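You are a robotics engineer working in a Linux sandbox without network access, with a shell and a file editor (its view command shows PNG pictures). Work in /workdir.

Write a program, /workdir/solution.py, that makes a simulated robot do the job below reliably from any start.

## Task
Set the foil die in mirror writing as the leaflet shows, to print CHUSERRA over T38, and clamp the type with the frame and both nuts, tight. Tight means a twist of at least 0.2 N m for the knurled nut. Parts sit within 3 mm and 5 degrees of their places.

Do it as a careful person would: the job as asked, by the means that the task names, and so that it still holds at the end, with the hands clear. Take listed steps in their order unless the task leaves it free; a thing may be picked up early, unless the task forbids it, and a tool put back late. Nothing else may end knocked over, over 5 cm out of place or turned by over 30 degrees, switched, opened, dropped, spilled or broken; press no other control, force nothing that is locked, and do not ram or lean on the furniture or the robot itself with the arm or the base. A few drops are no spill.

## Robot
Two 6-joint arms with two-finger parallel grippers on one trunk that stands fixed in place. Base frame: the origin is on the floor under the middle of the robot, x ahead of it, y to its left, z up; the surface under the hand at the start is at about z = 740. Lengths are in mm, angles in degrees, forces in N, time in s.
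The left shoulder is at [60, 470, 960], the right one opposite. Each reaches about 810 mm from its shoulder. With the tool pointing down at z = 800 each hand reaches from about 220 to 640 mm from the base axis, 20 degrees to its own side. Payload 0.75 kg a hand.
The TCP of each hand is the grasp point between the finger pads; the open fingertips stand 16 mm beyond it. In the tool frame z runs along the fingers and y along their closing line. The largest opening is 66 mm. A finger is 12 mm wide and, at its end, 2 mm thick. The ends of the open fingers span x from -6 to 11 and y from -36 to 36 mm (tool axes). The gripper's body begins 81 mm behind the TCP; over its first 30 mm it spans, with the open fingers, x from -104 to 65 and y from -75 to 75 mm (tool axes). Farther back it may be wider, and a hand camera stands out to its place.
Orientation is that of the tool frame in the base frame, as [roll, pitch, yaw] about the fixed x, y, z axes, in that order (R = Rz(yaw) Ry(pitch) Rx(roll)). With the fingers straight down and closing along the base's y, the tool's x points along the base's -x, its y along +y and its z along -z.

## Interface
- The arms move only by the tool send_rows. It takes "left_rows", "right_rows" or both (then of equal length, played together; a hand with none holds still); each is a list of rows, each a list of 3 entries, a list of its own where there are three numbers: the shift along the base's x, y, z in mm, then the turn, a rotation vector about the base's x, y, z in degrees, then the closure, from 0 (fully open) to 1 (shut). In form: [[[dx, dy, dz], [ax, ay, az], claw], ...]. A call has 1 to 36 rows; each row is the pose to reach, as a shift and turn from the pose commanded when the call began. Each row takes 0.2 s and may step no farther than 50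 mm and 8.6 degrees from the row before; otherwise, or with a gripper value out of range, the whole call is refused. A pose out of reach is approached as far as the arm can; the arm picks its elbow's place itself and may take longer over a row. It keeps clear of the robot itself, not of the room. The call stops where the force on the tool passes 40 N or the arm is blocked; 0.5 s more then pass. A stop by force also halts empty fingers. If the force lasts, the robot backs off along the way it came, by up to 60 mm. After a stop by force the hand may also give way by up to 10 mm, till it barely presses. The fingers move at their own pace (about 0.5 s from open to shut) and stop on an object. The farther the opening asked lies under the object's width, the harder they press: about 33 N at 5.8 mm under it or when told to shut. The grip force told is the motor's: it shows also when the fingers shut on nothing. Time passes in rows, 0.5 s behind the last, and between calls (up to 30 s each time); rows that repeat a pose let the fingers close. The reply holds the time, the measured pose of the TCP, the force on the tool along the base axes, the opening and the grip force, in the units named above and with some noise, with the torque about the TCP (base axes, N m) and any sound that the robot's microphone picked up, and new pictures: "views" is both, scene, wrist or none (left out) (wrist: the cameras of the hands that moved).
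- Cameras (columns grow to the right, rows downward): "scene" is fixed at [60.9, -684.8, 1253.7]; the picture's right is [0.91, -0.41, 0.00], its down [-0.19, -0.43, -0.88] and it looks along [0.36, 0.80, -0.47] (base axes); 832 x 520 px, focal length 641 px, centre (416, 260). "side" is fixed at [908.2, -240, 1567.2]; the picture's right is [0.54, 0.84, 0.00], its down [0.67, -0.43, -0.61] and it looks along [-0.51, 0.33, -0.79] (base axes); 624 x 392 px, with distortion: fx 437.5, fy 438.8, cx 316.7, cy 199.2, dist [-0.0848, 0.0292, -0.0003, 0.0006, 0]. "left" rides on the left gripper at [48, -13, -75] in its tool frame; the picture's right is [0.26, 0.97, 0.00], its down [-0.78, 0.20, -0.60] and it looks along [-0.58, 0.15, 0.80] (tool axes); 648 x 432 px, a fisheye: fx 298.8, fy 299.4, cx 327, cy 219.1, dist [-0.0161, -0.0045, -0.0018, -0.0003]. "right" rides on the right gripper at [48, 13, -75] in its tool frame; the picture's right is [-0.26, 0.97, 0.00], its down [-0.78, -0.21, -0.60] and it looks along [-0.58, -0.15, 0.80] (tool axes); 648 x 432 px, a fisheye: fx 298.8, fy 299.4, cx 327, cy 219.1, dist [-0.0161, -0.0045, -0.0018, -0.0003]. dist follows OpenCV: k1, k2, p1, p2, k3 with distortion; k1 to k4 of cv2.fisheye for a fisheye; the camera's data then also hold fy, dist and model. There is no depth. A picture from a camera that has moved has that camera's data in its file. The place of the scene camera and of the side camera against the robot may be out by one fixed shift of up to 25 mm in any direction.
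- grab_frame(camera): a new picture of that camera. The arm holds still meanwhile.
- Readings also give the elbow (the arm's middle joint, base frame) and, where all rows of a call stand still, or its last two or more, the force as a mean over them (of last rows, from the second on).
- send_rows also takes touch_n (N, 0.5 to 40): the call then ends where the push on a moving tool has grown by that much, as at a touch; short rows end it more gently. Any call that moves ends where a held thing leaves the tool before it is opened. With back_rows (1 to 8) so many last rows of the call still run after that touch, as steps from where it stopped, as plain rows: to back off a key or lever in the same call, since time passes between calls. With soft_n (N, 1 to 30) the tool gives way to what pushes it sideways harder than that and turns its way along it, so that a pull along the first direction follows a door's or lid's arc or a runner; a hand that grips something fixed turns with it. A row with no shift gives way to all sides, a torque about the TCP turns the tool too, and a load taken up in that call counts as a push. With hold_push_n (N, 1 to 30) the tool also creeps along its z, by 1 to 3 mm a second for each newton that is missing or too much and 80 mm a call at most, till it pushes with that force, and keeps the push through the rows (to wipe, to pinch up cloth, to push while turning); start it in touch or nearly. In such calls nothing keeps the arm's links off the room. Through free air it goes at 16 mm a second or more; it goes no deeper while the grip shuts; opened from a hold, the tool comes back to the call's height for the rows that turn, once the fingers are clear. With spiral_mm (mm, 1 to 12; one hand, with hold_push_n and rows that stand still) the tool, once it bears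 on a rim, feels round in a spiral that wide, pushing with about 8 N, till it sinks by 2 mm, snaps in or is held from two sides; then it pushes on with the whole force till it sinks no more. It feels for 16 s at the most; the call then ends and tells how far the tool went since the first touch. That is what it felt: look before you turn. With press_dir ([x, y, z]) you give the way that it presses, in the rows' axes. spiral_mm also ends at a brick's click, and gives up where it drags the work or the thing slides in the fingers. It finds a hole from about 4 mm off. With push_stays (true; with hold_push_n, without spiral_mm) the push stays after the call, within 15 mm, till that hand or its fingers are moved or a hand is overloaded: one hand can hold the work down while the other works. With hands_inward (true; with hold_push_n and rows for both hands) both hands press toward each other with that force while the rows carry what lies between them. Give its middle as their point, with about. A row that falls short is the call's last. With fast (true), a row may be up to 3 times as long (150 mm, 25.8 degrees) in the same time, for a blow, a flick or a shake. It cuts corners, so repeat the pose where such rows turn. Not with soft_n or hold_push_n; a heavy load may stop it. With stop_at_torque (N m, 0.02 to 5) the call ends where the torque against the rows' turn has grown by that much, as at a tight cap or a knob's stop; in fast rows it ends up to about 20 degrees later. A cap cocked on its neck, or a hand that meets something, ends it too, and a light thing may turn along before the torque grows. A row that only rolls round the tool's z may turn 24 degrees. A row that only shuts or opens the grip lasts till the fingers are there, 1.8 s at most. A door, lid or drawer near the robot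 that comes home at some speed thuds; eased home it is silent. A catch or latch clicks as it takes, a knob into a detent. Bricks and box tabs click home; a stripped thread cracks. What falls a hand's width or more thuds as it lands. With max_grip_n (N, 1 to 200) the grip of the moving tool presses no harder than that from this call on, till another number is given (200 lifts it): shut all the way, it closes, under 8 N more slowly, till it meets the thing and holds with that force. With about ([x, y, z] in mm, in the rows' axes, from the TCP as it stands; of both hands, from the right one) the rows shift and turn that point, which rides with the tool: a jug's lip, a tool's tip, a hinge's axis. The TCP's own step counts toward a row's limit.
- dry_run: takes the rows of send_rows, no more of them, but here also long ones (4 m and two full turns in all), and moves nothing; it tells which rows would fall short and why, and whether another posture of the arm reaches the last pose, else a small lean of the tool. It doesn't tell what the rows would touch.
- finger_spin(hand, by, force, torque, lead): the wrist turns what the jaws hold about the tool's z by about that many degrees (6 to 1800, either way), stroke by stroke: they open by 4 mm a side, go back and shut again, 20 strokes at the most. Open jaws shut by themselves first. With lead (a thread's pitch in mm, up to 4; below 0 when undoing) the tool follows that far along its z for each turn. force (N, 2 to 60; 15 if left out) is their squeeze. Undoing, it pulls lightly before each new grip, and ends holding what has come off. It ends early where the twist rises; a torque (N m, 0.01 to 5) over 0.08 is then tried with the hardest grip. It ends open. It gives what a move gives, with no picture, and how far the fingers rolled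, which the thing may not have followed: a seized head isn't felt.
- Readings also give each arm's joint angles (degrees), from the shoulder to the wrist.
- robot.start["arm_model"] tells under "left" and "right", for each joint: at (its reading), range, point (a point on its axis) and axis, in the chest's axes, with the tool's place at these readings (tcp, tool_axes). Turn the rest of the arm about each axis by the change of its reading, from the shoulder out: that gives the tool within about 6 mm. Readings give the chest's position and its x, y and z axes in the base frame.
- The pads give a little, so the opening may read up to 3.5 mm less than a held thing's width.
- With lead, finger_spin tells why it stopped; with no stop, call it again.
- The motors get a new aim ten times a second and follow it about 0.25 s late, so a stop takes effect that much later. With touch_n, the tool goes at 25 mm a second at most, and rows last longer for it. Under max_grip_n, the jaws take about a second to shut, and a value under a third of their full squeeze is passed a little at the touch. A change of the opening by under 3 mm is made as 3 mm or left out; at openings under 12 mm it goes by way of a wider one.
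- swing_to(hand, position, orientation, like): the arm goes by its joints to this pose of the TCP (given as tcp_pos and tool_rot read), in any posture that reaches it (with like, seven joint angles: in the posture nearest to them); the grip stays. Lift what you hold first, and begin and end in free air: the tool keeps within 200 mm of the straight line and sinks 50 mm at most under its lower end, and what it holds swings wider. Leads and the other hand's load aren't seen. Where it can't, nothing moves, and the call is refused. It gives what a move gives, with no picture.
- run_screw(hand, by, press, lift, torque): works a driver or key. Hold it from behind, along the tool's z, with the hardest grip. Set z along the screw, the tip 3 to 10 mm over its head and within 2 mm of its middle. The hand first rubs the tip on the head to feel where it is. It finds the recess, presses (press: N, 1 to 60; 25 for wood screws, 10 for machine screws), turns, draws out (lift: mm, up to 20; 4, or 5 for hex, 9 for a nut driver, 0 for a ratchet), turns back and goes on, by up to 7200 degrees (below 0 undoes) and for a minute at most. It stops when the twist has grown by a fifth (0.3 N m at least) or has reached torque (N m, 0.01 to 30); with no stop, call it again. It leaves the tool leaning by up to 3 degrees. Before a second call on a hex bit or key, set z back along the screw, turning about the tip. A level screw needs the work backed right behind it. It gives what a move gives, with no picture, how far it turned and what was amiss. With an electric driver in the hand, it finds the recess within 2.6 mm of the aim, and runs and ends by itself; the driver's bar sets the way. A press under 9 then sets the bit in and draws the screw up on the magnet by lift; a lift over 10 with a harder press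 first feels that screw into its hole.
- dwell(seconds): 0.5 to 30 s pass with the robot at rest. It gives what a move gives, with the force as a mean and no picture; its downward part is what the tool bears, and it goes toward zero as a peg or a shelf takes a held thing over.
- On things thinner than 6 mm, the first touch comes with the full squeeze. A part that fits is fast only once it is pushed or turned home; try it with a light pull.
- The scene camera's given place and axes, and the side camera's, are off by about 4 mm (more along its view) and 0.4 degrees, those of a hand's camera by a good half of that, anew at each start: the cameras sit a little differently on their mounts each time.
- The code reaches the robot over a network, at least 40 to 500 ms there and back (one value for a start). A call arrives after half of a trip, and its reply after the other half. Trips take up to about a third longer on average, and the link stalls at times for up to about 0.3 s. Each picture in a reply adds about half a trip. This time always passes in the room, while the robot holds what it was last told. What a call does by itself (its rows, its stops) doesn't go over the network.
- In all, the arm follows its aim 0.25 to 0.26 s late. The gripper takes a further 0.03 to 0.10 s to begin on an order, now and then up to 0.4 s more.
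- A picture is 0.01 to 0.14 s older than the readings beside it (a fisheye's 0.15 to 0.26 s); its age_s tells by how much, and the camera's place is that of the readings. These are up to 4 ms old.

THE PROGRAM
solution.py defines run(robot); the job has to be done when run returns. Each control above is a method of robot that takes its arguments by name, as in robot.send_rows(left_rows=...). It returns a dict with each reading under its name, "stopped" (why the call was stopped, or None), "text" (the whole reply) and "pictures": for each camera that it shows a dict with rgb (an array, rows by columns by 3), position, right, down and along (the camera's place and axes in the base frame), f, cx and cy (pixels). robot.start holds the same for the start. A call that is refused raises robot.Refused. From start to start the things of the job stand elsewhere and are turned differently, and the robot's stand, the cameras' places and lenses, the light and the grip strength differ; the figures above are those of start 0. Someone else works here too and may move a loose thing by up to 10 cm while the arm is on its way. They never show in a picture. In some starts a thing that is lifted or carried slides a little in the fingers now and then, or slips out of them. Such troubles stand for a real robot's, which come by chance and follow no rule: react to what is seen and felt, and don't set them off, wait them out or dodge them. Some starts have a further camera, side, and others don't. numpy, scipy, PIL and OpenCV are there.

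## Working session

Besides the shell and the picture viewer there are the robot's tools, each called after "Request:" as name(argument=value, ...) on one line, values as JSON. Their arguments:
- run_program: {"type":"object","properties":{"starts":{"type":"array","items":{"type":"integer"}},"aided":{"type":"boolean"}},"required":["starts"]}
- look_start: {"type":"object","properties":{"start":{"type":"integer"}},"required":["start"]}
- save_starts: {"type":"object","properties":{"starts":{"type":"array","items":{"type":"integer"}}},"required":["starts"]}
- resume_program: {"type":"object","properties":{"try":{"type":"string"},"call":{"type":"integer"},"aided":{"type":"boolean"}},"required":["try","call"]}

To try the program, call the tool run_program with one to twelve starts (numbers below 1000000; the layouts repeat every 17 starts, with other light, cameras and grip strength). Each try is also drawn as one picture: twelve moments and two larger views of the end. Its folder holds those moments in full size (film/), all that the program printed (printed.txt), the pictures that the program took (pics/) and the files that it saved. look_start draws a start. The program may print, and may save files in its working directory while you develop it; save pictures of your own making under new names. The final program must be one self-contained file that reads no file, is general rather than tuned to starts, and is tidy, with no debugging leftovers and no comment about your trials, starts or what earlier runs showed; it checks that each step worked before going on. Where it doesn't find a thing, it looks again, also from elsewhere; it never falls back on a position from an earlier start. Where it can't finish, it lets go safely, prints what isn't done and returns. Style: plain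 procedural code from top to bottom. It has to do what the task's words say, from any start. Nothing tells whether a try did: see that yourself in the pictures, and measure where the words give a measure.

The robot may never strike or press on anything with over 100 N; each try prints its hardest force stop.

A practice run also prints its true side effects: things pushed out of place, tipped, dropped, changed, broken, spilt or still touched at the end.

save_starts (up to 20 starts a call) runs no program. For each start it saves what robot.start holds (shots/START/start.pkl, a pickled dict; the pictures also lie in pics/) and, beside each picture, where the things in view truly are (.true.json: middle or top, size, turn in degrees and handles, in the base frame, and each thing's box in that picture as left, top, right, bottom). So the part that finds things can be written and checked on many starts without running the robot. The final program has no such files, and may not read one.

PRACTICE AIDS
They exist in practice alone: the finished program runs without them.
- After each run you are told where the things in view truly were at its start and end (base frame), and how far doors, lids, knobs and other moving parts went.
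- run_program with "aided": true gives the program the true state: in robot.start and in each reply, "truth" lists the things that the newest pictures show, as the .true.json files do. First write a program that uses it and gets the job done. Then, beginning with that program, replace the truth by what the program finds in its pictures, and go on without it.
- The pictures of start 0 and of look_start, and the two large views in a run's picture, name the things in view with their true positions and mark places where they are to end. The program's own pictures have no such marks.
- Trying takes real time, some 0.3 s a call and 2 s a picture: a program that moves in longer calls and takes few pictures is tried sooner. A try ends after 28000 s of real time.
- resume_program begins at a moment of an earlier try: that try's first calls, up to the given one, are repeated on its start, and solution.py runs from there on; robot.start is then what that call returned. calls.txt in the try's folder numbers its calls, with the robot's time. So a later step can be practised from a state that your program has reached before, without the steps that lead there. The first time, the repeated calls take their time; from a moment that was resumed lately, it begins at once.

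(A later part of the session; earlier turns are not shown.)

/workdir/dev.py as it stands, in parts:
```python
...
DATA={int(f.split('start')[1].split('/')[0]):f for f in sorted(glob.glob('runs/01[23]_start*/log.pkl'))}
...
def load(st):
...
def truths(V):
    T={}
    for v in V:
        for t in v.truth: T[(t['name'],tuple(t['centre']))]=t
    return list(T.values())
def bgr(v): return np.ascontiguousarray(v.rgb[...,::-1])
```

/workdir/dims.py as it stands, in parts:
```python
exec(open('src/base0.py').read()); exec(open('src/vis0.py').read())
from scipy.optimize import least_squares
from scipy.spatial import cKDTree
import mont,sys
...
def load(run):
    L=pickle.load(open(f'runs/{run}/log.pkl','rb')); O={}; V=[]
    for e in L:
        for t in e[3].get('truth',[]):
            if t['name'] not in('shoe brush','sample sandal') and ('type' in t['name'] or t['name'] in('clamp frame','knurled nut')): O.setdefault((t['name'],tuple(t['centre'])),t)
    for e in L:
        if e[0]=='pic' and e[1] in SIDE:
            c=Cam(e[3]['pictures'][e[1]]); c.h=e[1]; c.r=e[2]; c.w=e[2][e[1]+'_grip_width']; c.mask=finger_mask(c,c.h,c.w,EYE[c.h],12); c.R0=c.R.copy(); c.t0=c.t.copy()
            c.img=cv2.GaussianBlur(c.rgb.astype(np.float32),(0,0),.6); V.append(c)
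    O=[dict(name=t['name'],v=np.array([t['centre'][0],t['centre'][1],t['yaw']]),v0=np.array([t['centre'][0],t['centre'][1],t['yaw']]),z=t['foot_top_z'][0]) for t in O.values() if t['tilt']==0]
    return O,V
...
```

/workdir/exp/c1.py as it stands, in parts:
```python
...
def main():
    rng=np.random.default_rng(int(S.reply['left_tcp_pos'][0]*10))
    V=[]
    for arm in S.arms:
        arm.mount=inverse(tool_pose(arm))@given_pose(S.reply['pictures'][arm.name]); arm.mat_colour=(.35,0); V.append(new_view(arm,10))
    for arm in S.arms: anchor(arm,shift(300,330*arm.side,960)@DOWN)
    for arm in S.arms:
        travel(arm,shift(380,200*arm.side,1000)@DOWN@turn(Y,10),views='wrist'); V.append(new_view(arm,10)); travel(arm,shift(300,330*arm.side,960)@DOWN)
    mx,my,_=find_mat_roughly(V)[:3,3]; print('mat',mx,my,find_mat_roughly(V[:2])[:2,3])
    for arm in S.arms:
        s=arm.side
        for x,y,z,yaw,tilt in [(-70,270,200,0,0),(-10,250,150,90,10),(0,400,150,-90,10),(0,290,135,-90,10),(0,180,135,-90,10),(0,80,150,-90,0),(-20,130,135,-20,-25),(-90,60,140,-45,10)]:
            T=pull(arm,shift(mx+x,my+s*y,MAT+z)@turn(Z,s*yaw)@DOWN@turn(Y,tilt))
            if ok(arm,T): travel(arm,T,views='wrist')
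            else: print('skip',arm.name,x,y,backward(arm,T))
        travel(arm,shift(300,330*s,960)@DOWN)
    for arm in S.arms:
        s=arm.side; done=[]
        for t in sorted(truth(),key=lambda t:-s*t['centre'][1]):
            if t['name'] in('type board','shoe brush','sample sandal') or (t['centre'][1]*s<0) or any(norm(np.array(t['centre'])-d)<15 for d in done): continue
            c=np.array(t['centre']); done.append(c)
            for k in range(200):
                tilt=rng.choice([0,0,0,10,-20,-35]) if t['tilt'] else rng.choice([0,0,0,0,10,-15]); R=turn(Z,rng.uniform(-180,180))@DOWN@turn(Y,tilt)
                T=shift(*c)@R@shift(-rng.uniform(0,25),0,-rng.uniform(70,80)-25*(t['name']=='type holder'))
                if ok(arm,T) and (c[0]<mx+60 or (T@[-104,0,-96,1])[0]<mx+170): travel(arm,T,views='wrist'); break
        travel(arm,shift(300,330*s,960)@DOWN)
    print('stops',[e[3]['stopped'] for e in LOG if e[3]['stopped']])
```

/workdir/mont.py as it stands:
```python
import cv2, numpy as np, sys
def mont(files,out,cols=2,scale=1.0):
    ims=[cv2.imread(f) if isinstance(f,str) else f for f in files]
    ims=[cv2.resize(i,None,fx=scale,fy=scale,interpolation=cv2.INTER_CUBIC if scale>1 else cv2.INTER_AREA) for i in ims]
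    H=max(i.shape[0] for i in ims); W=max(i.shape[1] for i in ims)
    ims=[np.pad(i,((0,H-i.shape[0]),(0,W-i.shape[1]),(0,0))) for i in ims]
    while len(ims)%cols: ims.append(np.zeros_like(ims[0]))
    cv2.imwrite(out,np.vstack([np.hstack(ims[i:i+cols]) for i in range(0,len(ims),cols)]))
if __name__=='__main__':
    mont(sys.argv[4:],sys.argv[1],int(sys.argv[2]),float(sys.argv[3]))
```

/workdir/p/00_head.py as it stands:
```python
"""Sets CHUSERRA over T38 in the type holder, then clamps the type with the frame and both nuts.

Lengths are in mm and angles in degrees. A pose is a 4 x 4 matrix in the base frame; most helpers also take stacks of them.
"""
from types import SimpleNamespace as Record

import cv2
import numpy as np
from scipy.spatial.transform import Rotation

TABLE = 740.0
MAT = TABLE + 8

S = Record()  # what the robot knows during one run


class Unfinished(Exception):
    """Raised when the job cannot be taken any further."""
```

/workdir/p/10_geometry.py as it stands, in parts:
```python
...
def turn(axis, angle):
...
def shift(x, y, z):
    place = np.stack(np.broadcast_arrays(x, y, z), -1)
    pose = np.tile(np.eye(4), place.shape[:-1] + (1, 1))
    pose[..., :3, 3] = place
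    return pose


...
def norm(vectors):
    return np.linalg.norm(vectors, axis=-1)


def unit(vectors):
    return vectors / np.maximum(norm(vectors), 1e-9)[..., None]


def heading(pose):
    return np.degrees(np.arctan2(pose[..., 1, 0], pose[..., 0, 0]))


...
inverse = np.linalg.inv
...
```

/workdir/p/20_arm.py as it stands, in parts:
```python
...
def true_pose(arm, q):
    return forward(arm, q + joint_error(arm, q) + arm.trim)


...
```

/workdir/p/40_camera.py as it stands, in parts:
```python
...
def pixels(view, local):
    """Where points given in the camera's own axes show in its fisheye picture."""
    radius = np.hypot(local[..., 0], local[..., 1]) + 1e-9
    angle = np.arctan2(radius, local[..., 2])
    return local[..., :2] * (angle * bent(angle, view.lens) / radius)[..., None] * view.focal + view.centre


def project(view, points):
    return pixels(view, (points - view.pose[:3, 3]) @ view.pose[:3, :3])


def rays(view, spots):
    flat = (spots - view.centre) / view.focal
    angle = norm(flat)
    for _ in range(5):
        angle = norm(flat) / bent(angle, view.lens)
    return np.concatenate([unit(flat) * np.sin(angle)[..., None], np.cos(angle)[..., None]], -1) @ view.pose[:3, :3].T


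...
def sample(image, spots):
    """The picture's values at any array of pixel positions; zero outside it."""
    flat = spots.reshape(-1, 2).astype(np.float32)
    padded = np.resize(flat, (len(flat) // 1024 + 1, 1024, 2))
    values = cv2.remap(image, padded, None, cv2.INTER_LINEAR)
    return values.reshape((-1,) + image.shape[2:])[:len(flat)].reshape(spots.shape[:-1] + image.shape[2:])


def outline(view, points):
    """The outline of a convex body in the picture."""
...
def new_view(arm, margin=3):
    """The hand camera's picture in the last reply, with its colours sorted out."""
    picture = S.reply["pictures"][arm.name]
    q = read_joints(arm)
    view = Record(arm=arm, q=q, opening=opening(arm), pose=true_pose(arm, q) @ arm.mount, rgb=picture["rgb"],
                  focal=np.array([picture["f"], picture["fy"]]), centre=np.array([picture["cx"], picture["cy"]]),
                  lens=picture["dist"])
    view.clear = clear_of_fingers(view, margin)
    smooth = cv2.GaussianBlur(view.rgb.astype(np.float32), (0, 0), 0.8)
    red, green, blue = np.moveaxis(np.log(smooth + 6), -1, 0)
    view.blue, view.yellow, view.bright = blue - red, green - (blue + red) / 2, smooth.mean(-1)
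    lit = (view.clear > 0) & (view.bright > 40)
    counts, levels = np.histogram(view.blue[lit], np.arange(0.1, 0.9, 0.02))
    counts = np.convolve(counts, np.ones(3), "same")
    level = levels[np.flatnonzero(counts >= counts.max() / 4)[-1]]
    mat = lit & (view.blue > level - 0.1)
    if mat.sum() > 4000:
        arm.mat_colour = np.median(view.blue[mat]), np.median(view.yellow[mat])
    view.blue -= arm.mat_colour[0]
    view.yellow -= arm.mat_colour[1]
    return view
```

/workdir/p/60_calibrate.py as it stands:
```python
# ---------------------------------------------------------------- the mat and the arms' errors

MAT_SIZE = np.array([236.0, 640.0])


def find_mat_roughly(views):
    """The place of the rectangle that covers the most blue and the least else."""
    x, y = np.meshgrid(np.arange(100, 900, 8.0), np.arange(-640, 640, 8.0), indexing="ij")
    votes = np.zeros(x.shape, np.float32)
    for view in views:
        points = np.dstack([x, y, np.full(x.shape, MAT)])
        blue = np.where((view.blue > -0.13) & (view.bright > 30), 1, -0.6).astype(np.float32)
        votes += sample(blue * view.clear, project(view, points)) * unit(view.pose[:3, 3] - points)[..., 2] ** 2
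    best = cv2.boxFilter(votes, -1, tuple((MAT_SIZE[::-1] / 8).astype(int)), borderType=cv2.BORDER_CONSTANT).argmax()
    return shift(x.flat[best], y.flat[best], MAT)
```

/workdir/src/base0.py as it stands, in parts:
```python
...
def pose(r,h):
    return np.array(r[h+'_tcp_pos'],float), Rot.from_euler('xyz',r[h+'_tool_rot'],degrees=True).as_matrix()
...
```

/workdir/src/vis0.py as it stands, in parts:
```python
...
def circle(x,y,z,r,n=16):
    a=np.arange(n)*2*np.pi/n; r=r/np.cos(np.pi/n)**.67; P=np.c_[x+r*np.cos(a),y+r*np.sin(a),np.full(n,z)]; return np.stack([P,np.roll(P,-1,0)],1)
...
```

View /workdir/v/a.png

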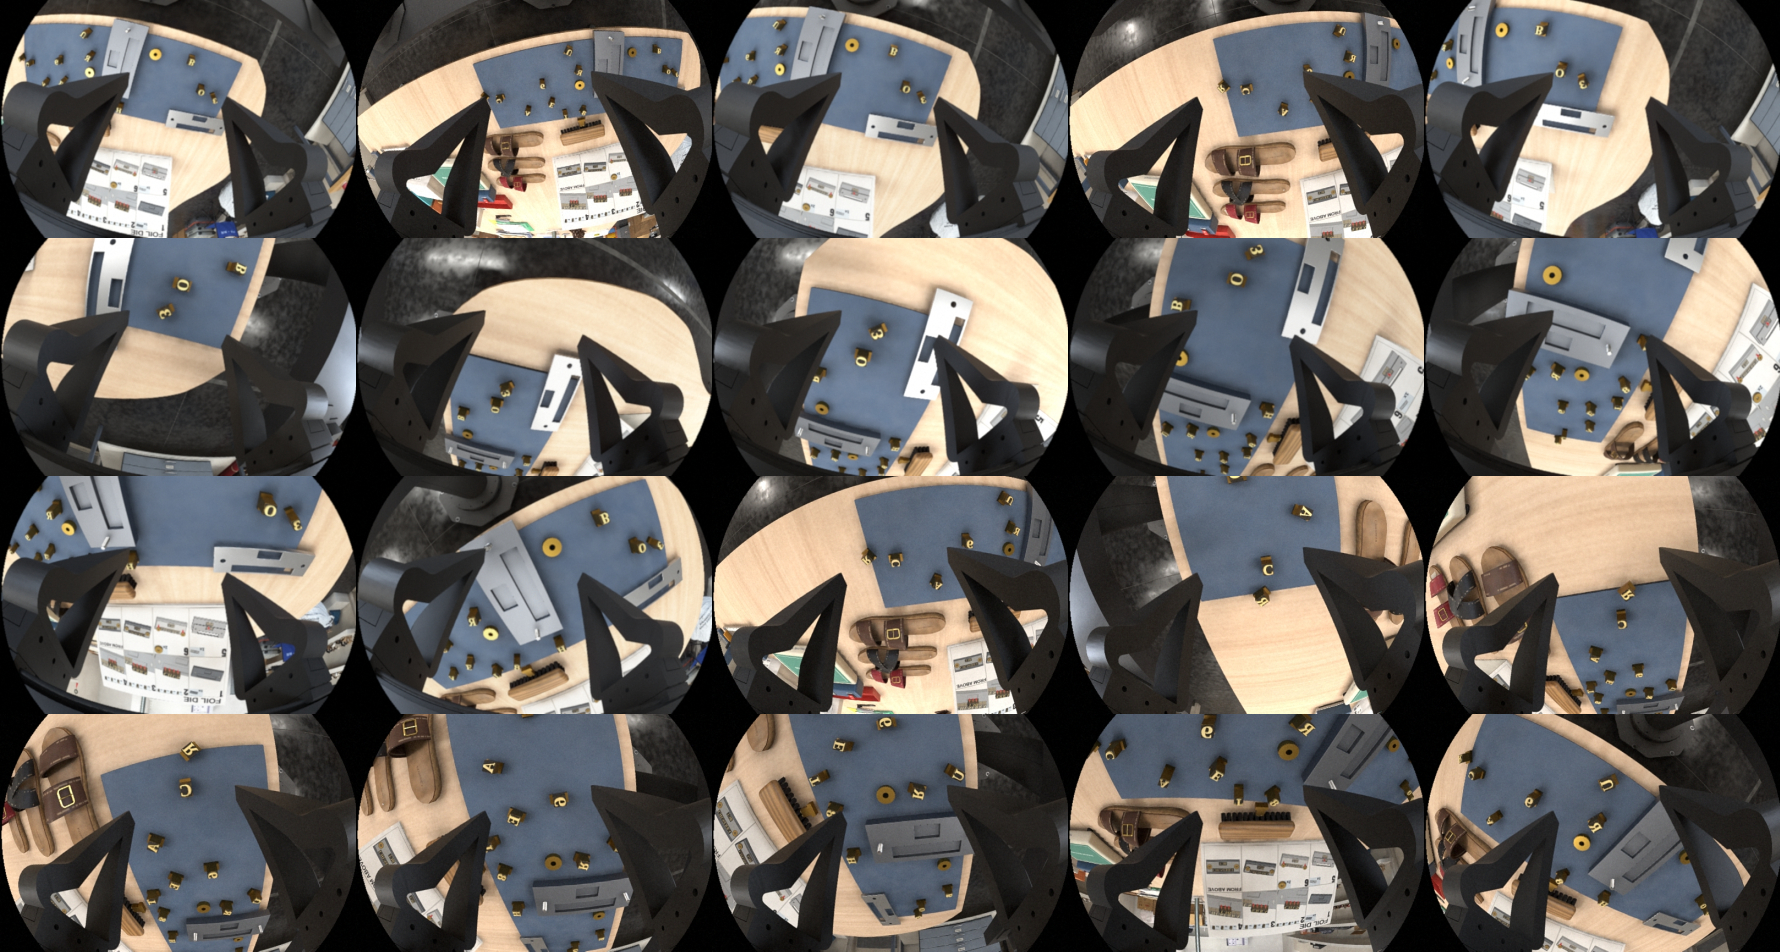

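```bash
cd /workdir; python3 - <<'E'
s=open('p/40_camera.py').read()
s=s.replace("np.arange(0.1, 0.9, 0.02)","np.arange(-0.1, 0.9, 0.02)").replace("level - 0.1)","level - 0.08)")
open('p/40_camera.py','w').write(s)
s=open('p/00_head.py').read()
s=s.replace("from scipy.spatial.transform","from scipy.optimize import least_squares\nfrom scipy.spatial.transform")
open('p/00_head.py','w').write(s)
E
cat >> p/60_calibrate.py <<'E'
def mat_rim(view):
    """Sight lines, in the camera's axes, to points where the blue mat meets something brighter."""
    mask = cv2.morphologyEx(((view.blue > -0.16) & (view.bright > 15)).astype(np.uint8), cv2.MORPH_OPEN, np.ones((5, 5)))
    spots, normals = [np.zeros((0, 2))], [np.zeros((0, 2))]
    for contour in cv2.findContours(mask, cv2.RETR_EXTERNAL, cv2.CHAIN_APPROX_NONE)[0]:
        if cv2.contourArea(contour) > 1500:
            chain = contour[:, 0].astype(float)
            along = unit(np.roll(chain, -4, 0) - np.roll(chain, 4, 0))
            spots.append(chain[::5])
            normals.append(along[::5, ::-1] * [-1, 1])
    spots, normals = np.concatenate(spots), np.concatenate(normals)
    steps = np.arange(-3, 5.1, 0.5)
    across = spots[:, None] + normals[:, None] * steps[:, None]
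    light = sample(view.rgb[..., 2].astype(np.float32), across) ** 2.2
    good = ((sample(view.clear, across).min(1) > 0.99) & (light[:, -1] > 2 * light[:, 0])
            & (sample(view.blue, across[:, 0]) > -0.1) & (sample(view.blue, across[:, -1]) < -0.15))
    share = np.clip((light - light[:, :1]) / np.maximum(light[:, -1:] - light[:, :1], 1), 0, 1)
    offset = steps[-1] + 0.25 - share.sum(1) * 0.5
    return rays(view, (spots + normals * offset[:, None])[good]) @ view.pose[:3, :3]


def rim_misses(camera, sights, mat):
    """By how many milliradians the sight lines miss the mat's outline."""
    local = inverse(mat) @ camera
    ray = np.einsum("...ij,...j->...i", local[..., :3, :3], sights)
    drop = np.maximum(-ray[:, 2], 0.15)
    misses = []
    for height in (0, TABLE - MAT):
        spot = local[..., :2, 3] + ray[:, :2] * ((local[..., 2, 3] - height) / drop)[:, None]
        misses.append((np.abs(spot) - MAT_SIZE / 2).max(1))
    return np.minimum(*misses) * 1000 * drop**1.5 / local[..., 2, 3]


def calibrate(views):
    """Finds the mat's pose and the errors of both arms' joints that fit all views of the mat's rim."""
    start = S.mat
    spread = np.array([3, 3, 3, 3, 3, 3, 0.1, 0.5, 0.4, 0.1, 0.3, 0.1])
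    rims = [[view for view in views if view.arm is arm] for arm in S.arms]

    def misses(values, scale):
        S.mat = start @ shift(values[0], values[1], 0) @ turn(Z, values[2])
        out = []
        for arm, own, error in zip(S.arms, rims, values[3:].reshape(2, 12)):
            arm.error = error
            cameras = true_pose(arm, np.array([view.q for view in own])) @ arm.mount
            miss = rim_misses(np.repeat(cameras, [len(view.rim) for view in own], 0),
                              np.concatenate([view.rim for view in own]), S.mat) / scale
            out += [np.sign(miss) * np.sqrt(np.log1p(miss**2)) / 4, error / spread]
        return np.concatenate(out + [values[2:3] / 3])

    values = np.concatenate([np.zeros(3)] + [arm.error for arm in S.arms])
    for scale in (60, 20, 8, 4):
        values = least_squares(misses, values, args=(scale,), x_scale="jac", max_nfev=12).x
    misses(values, 1)
    for view in views:
        view.pose = true_pose(view.arm, view.q) @ view.arm.mount


E
cat > t.py <<'E'
from dev import *
for st in map(int,sys.argv[1:]):
    V=load(st); C=[v for v in V if v.phase<3]
    for v in V: v.rim=mat_rim(v)
    S.mat=find_mat_roughly(V[:4]); t=time.time(); calibrate(C)
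    b=[t for t in truths(V) if t['name']=='type board'][0]
    for v in V: v.pose=true_pose(v.arm,v.q)@v.arm.mount
    med=np.array([np.median(np.abs(rim_misses(v.pose,v.rim,S.mat))) if len(v.rim)>10 else -1 for v in V])
    print(st,'t%.1f'%(time.time()-t),S.mat[:2,3]-b['centre'][:2],'yaw %.2f'%heading(S.mat),b['yaw'],'med',np.median(med[:len(C)]).round(1),np.median(med[len(C):]).round(1),med.max().round(1)); 
    for a in S.arms: print('    ',a.error)
E
python3 t.py 0 1 2 3 4 5 6 7 8 9 11 12 14 15
```

```text
0 t0.7 [-45.28 -13.27] yaw -0.63 -90.0 med 42.0 72.0 442.1
     [ 1.49  0.77 -0.41  0.06  1.55  1.94  0.    0.01  0.02  0.    0.   -0.  ]
     [ 2.46  0.09 -0.44 -0.27  0.26 -0.06  0.    0.13  0.07 -0.    0.03 -0.  ]
1 t0.7 [ 77.29 -75.16] yaw 0.62 -90.0 med 42.7 89.7 209.7
     [-2.49 -5.29 -4.66 -0.73 -2.45  2.4  -0.01 -0.1  -0.04 -0.01 -0.    0.  ]
     [ 2.07  0.46  0.81 -4.32 -1.67 -1.18  0.    0.11  0.06  0.01  0.02  0.  ]
2 t0.7 [-53.67 116.55] yaw -9.85 -90.0 med 30.8 42.8 276.1
     [-9.42  0.25  2.31 -0.46 -0.78  1.79 -0.01 -0.1  -0.03 -0.   -0.01  0.  ]
     [-1.99 -0.7  -1.07 -1.44 -1.25  0.55 -0.    0.05  0.03 -0.    0.01  0.  ]
3 t0.8 [110.8  -32.81] yaw -1.10 -90.0 med 65.5 142.6 253.0
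     [-2.51 -8.26 -4.4   2.87 -2.32  2.71 -0.01 -0.16 -0.13 -0.   -0.05  0.  ]
     [-3.25 -0.52  1.13 -2.82  0.23 -1.66  0.   -0.07 -0.1   0.   -0.06 -0.  ]
4 t0.7 [-88.2   13.34] yaw -3.92 -90.0 med 36.7 132.2 317.5
     [-0.86  0.05  1.48 -1.72  0.24  0.25 -0.   -0.06 -0.02 -0.    0.01  0.  ]
     [ 1.51  0.12 -0.45 -1.41  0.6  -1.73 -0.    0.1   0.09 -0.    0.04 -0.  ]
5 t0.8 [85.56 13.67] yaw -0.31 -90.0 med 76.8 146.3 274.2
     [-6.53 -5.25 -4.85 -0.72 -4.02  1.81  0.   -0.05 -0.04 -0.   -0.01 -0.  ]
     [-0.68  1.64 -0.92 -0.72 -1.83  1.42  0.    0.11 -0.    0.   -0.01  0.  ]
6 t0.6 [-6.28  4.82] yaw 1.60 -90.0 med 36.4 164.3 422.1
     [-0.49  0.15 -2.22  0.4   0.77  0.9   0.01  0.17  0.06  0.01  0.01 -0.  ]
     [ 0.51  0.48 -0.74  0.76  0.66 -2.68  0.01  0.06  0.09  0.01  0.05 -0.  ]
7 t0.6 [115.57 -25.47] yaw 0.12 -90.0 med 5.4 23.3 348.8
     [-2.73  0.96 -2.07 -0.68 -1.77  1.9  -0.   -0.07 -0.05 -0.   -0.06  0.  ]
     [-1.57 -0.1   1.93 -0.22  1.32 -1.66 -0.    0.02 -0.01  0.   -0.02 -0.  ]
8 t0.9 [-10.06  21.69] yaw -4.45 -90.0 med 95.0 83.8 427.0
     [-4.21 -1.61 -0.12  0.18 -1.19  1.9   0.    0.12  0.07  0.    0.02 -0.  ]
     [-5.19  0.07 -1.81  3.   -0.    2.23 -0.    0.2   0.09  0.    0.03  0.  ]
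9 t0.7 [ 64.28 -75.79] yaw 1.74 -90.0 med 64.6 134.9 362.6
     [-1.85 -2.23 -5.    1.21 -4.25  1.18  0.    0.08  0.06 -0.    0.03 -0.  ]
     [ 2.71 -0.7   0.55 -3.35  1.08  1.23  0.01  0.05  0.07  0.01  0.03 -0.  ]
11 t0.8 [100.67 -28.44] yaw 0.26 -90.0 med 79.5 95.6 261.1
     [-4.71 -7.08 -5.86  1.52 -2.45  0.96  0.    0.01  0.03 -0.    0.02 -0.  ]
     [-0.98 -2.8  -0.36 -2.12  0.31 -1.36  0.   -0.04 -0.02  0.   -0.01 -0.  ]
12 t0.7 [-61.64  17.16] yaw -3.05 -90.0 med 68.4 108.8 276.8
     [-2.88 -0.79 -1.34 -1.07 -0.13 -0.7   0.    0.19  0.18 -0.    0.07 -0.  ]
     [-3.5  -0.78  0.26  0.95 -0.61  1.11 -0.01 -0.12 -0.08 -0.   -0.03  0.  ]
14 t0.7 [79.63 16.36] yaw 0.22 -90.0 med 41.5 129.2 286.5
     [-3.73 -5.64 -5.28 -2.55 -3.04  1.36  0.    0.03  0.03 -0.    0.02 -0.  ]
     [ 2.96 -2.26 -0.28 -1.15 -1.71 -1.61 -0.   -0.07 -0.07  0.   -0.03  0.  ]
15 t0.7 [-85.51  -2.9 ] yaw -2.89 -91.0 med 56.1 50.8 566.3
     [ 0.46  0.62  1.24  0.23 -0.26  0.31 -0.    0.05  0.   -0.    0.    0.  ]
     [-0.23  0.74 -0.92 -0.98  0.49 -2.23  0.01  0.21  0.13  0.    0.04 -0.  ]
```

```bash
cd /workdir; cat > t.py <<'E'
from dev import *
V=load(3); ims=[]
for v in V[:12]:
    r=mat_rim(v); im=bgr(v)
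    for p in pixels(v,r): cv2.circle(im,tuple(p.astype(int)),3,(0,0,255),-1)
    im[(v.blue>-.16)&(np.indices(v.blue.shape).sum(0)%4==0)]=(0,255,0)
    ims.append(im)
mont.mont(ims,'v/a.png',4,.55)
E
python3 t.py
```

```text
(no output)
```

View /workdir/v/a.png

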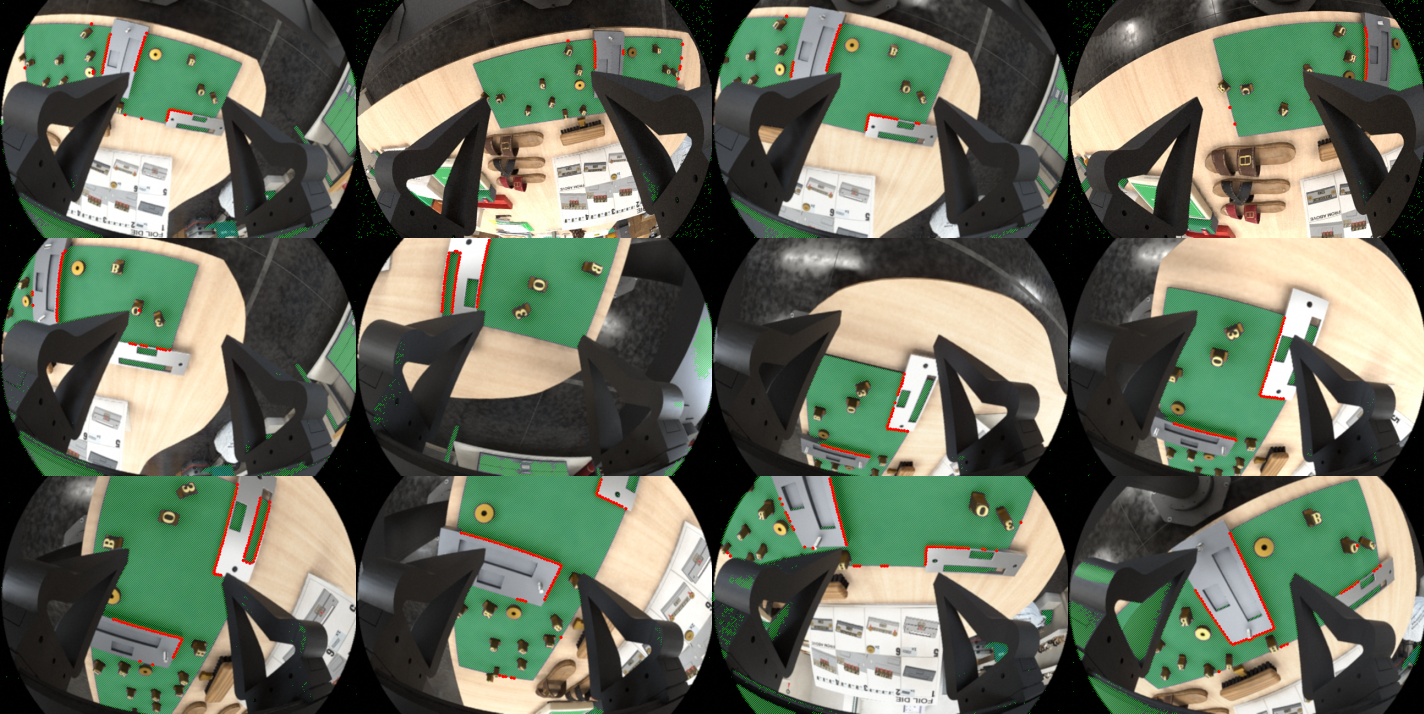

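```bash
cd /workdir; python3 - <<'E'
s=open('p/60_calibrate.py').read()
s=s.replace("sample(view.rgb[..., 2].astype(np.float32), across) ** 2.2","sample(view.light, across)").replace("(sample(view.blue, across[:, -1]) < -0.15)","(sample(view.blue, across[:, -1]) < -0.28)").replace("> 2 * light[:, 0]","> 2.5 * light[:, 0]")
open('p/60_calibrate.py','w').write(s)
s=open('p/40_camera.py').read()
s=s.replace("    lit = (view.clear","    view.light = ((view.rgb.astype(np.float32) / 255) ** 2.2) @ np.float32([0.3, 0.6, 0.1])\n    lit = (view.clear")
open('p/40_camera.py','w').write(s)
E
python3 t.py
cat > tcal.py <<'E'
from dev import *
for st in map(int,sys.argv[1:]):
    V=load(st); C=[v for v in V if v.phase<3]
    for v in V: v.rim=mat_rim(v)
    S.mat=find_mat_roughly(V[:4]); t=time.time(); calibrate(C)
    b=[t for t in truths(V) if t['name']=='type board'][0]
    for v in V: v.pose=true_pose(v.arm,v.q)@v.arm.mount
    med=np.array([np.median(np.abs(rim_misses(v.pose,v.rim,S.mat))) if len(v.rim)>10 else -1 for v in V])
    print(st,'t%.1f'%(time.time()-t),S.mat[:2,3]-b['centre'][:2],'yaw %.2f'%heading(S.mat),b['yaw'],'med',np.median(med[:len(C)]).round(1),np.median(med[len(C):]).round(1),med.max().round(1)); 
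    for a in S.arms: print('    ',a.error)
E
python3 tcal.py 0 1 2 3 4 5 6 7 8 9 11 12 14 15
```

```text
0 t0.8 [-5.94  1.45] yaw 0.40 -90.0 med 2.4 7.4 29.3
     [ 0.5   0.87 -0.23 -1.57  1.05  1.1  -0.05 -0.14 -0.1  -0.02 -0.12  0.01]
     [ 0.53 -0.1   0.99  0.6  -2.71 -1.73  0.06  0.51  0.05  0.06 -0.14 -0.01]
1 t0.6 [ 2.47 -3.6 ] yaw -0.50 -90.0 med 2.1 5.6 298.1
     [ 0.42  0.05  0.01 -0.11 -1.68 -2.01 -0.02 -0.07 -0.05 -0.01 -0.04  0.01]
     [ 1.48  0.75 -0.27 -5.34 -0.37 -0.53 -0.   -0.4   0.22 -0.01  0.3   0.01]
2 t0.7 [-1.52 -5.21] yaw 0.27 -90.0 med 2.1 13.6 38.4
     [ 0.43 -0.54  1.31  0.16 -0.8   0.73 -0.02 -0.3   0.01 -0.    0.06  0.  ]
     [ 0.81  0.69 -0.33 -2.86 -0.06  0.77  0.06  0.46  0.22  0.06  0.03 -0.01]
3 t1.0 [-17.35  -0.29] yaw 0.03 -90.0 med 4.2 10.5 117.5
     [ 1.13 -1.23  1.63 -1.09  1.12  3.55 -0.02  0.1  -0.21 -0.03 -0.16 -0.  ]
     [ 2.86 -1.43  3.33 -3.54 -1.07  0.58  0.02  0.23 -0.13  0.05 -0.29 -0.01]
4 t0.7 [-9.46  2.01] yaw 0.56 -90.0 med 2.2 8.3 169.2
     [ 0.2   0.12 -0.06  0.57  1.91  0.31 -0.03 -0.24 -0.27 -0.02 -0.16  0.02]
     [ 0.93  0.43  0.44 -0.94 -0.05 -0.46 -0.03 -0.17 -0.   -0.02  0.1   0.02]
5 t0.9 [-3.3   1.11] yaw 0.70 -90.0 med 4.7 11.6 73.3
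     [-0.72 -1.68  3.14  1.16 -1.68 -3.31 -0.02  0.11  0.28 -0.03  0.18  0.01]
     [ 1.78  1.14 -1.66 -3.58  0.49  4.15  0.03  0.56 -0.13  0.04 -0.26  0.  ]
6 t0.9 [-1.19 -0.73] yaw -0.43 -90.0 med 3.4 9.6 198.7
     [ 0.44 -0.35  0.66  0.49 -2.07  2.86  0.02 -0.1   0.09  0.    0.03 -0.02]
     [-0.05 -0.17  0.92  0.88 -0.78 -1.33  0.04  0.41  0.36  0.05  0.07  0.  ]
7 t0.9 [ -2.65 -14.73] yaw -0.31 -90.0 med 5.2 15.7 94.3
     [-0.86 -0.83  2.28 -0.36 -1.44  2.26  0.05  0.56  0.33  0.01  0.01 -0.03]
     [-2.02 -0.02  1.    2.28  1.4  -0.21  0.1   0.55  0.16  0.08 -0.11 -0.03]
8 t0.9 [-3.53  8.13] yaw 1.28 -90.0 med 2.7 10.9 402.1
     [-2.29 -1.68  2.73  3.68 -0.29 -1.83  0.03 -0.04  0.26  0.04  0.11 -0.01]
     [-0.01 -0.28  0.22  2.58 -0.71  2.3   0.06  0.05  0.7   0.05  0.46  0.  ]
9 t0.7 [1.58 8.21] yaw 1.13 -90.0 med 2.0 3.9 219.9
     [-0.71 -0.22  0.77 -0.21 -0.45  2.43 -0.02  0.13 -0.   -0.02 -0.05  0.01]
     [ 1.85  0.13  0.11 -2.19 -3.55 -0.14 -0.   -0.21  0.32 -0.    0.27 -0.  ]
11 t0.7 [-4.47 -3.27] yaw -0.47 -90.0 med 2.8 9.1 72.0
     [ 0.24  0.23 -0.27 -0.21  0.66 -0.38  0.03  0.15 -0.09  0.04 -0.19 -0.  ]
     [-0.54 -0.59  2.2   1.88 -0.67  0.14  0.04  0.05  0.13  0.04  0.03 -0.  ]
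12 t0.8 [-0.7  -5.07] yaw -0.82 -90.0 med 2.6 6.5 181.3
     [ 1.56 -0.61  1.11 -1.65 -3.57  0.67 -0.01 -0.02  0.07 -0.01  0.04  0.  ]
     [-1.19 -1.03  1.94  1.93 -0.32 -2.16  0.01 -0.21  0.53  0.01  0.41  0.01]
14 t0.9 [ 9.02 -3.95] yaw -0.42 -90.0 med 4.3 14.4 118.7
     [ 1.01  1.59 -1.29 -2.09 -2.08 -0.31  0.01 -0.08  0.2   0.01  0.09  0.01]
     [ 1.    1.49 -2.07 -3.08 -0.31 -1.34 -0.03  0.33 -0.25  0.   -0.28  0.02]
15 t0.8 [-9.1   2.23] yaw -0.12 -91.0 med 2.9 5.8 328.7
     [ 0.28  0.39  0.49 -0.87  1.33  0.27 -0.05  0.06  0.05 -0.04 -0.01  0.01]
     [ 0.84  0.31  0.24 -0.21  0.08 -4.5   0.02  0.21  0.19  0.02  0.07  0.01]
```

View /workdir/v/a.png

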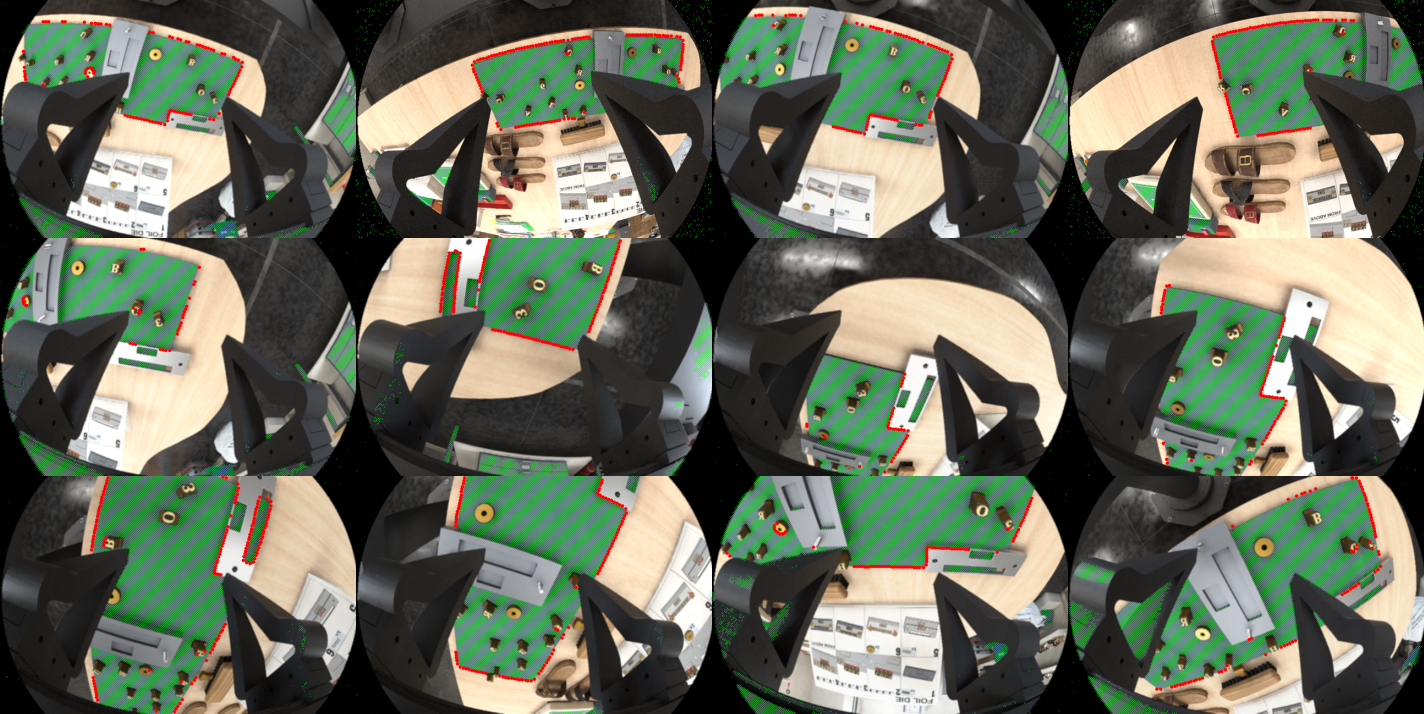

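```bash
cd /workdir; cat > t.py <<'E'
from dev import *
ims=[]
for st in DATA:
    V=load(st); C=[v for v in V if v.phase<3]
    for v in V: v.rim=mat_rim(v)
    S.mat=find_mat_roughly(V[:4]); calibrate(C)
    b=[t for t in truths(V) if t['name']=='type board'][0]; d=np.r_[S.mat[:2,3]-b['centre'][:2],0]
    for v in V: v.pose=true_pose(v.arm,v.q)@v.arm.mount
    for t in truths(V):
        if t['tilt'] and t['name'] not in('shoe brush','sample sandal'):
            c=np.array(t['centre'])+d
            print(st,t['name'],t['centre'],t['size'],t['yaw'],t['tilt'],t['foot_top_z'])
            if 'frame' in t['name']: continue
            vs=[v for v in V if v.phase==3 and sample(v.clear,project(v,c[None]))[0]>.9]
            if not vs: continue
            v=min(vs,key=lambda v:norm(v.pose[:3,3]-c)); p=project(v,c[None])[0]
            im=cv2.resize(cv2.getRectSubPix(bgr(v),(110,110),tuple(p)),None,fx=2.2,fy=2.2,interpolation=cv2.INTER_CUBIC)
            cv2.putText(im,f"{st} {t['name'].split()[1]} {t['tilt']}",(2,14),0,.5,(0,0,255),1); ims.append(im)
mont.mont(ims,'v/a.png',7,1)
E
python3 t.py
```

```text
1 letter a type [498.0, -354.0, 758.0] [15.0, 24.0, 28.0] 153.0 32 [740.0, 776.0]
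1 clamp frame [617.0, 202.0, 751.0] [180.0, 60.0, 8.0] 10.0 5 [740.0, 763.0]
2 letter s type [555.0, 366.0, 757.0] [12.0, 24.0, 28.0] 15.0 21 [740.0, 774.0]
2 letter r type [404.0, 159.0, 747.0] [14.0, 24.0, 28.0] -169.0 90 [740.0, 754.0]
2 figure eight type [493.0, -315.0, 746.0] [13.0, 24.0, 28.0] -13.0 90 [740.0, 753.0]
2 clamp frame [676.0, 306.0, 749.0] [180.0, 60.0, 8.0] -89.0 10 [740.0, 759.0]
11 letter r type [637.0, 85.0, 750.0] [14.0, 24.0, 28.0] 82.0 103 [736.0, 765.0]
12 letter h type [360.0, 254.0, 758.0] [16.0, 24.0, 28.0] -71.0 27 [740.0, 776.0]
14 letter a type [533.0, -63.0, 747.0] [15.0, 24.0, 28.0] -32.0 90 [740.0, 755.0]
14 letter t type [441.0, -324.0, 750.0] [14.0, 24.0, 28.0] -166.0 103 [736.0, 765.0]
14 clamp frame [518.0, 241.0, 751.0] [180.0, 60.0, 8.0] -17.0 4 [740.0, 763.0]
15 letter h type [340.0, 371.0, 748.0] [16.0, 24.0, 28.0] 119.0 90 [740.0, 756.0]
15 clamp frame [514.0, 263.0, 752.0] [180.0, 60.0, 8.0] -142.0 5 [740.0, 763.0]
15 knurled nut [270.0, 92.0, 752.0] [26.0, 26.0, 10.0] -93.0 35 [740.0, 764.0]
3 letter s type [584.0, -19.0, 746.0] [12.0, 24.0, 28.0] 3.0 90 [740.0, 752.0]
4 letter t type [429.0, -325.0, 750.0] [14.0, 24.0, 28.0] -157.0 103 [736.0, 765.0]
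5 letter r type [301.0, 61.0, 747.0] [14.0, 24.0, 28.0] -180.0 90 [740.0, 754.0]
6 letter a type [527.0, -374.0, 750.0] [15.0, 24.0, 28.0] 11.0 103 [736.0, 765.0]
7 letter r type [517.0, 253.0, 758.0] [14.0, 24.0, 28.0] -77.0 26 [740.0, 775.0]
8 letter h type [340.0, 415.0, 748.0] [16.0, 24.0, 28.0] -78.0 90 [740.0, 756.0]
8 letter r type [584.0, 356.0, 747.0] [14.0, 24.0, 28.0] 31.0 90 [740.0, 754.0]
8 figure three type [577.0, 166.0, 746.0] [12.0, 24.0, 28.0] 37.0 90 [740.0, 752.0]
9 letter r type [515.0, -263.0, 747.0] [14.0, 24.0, 28.0] -152.0 90 [740.0, 754.0]
9 figure eight type [587.0, -261.0, 746.0] [13.0, 24.0, 28.0] -33.0 90 [740.0, 753.0]
9 letter r type [573.0, -308.0, 747.0] [14.0, 24.0, 28.0] -97.0 90 [740.0, 754.0]
```

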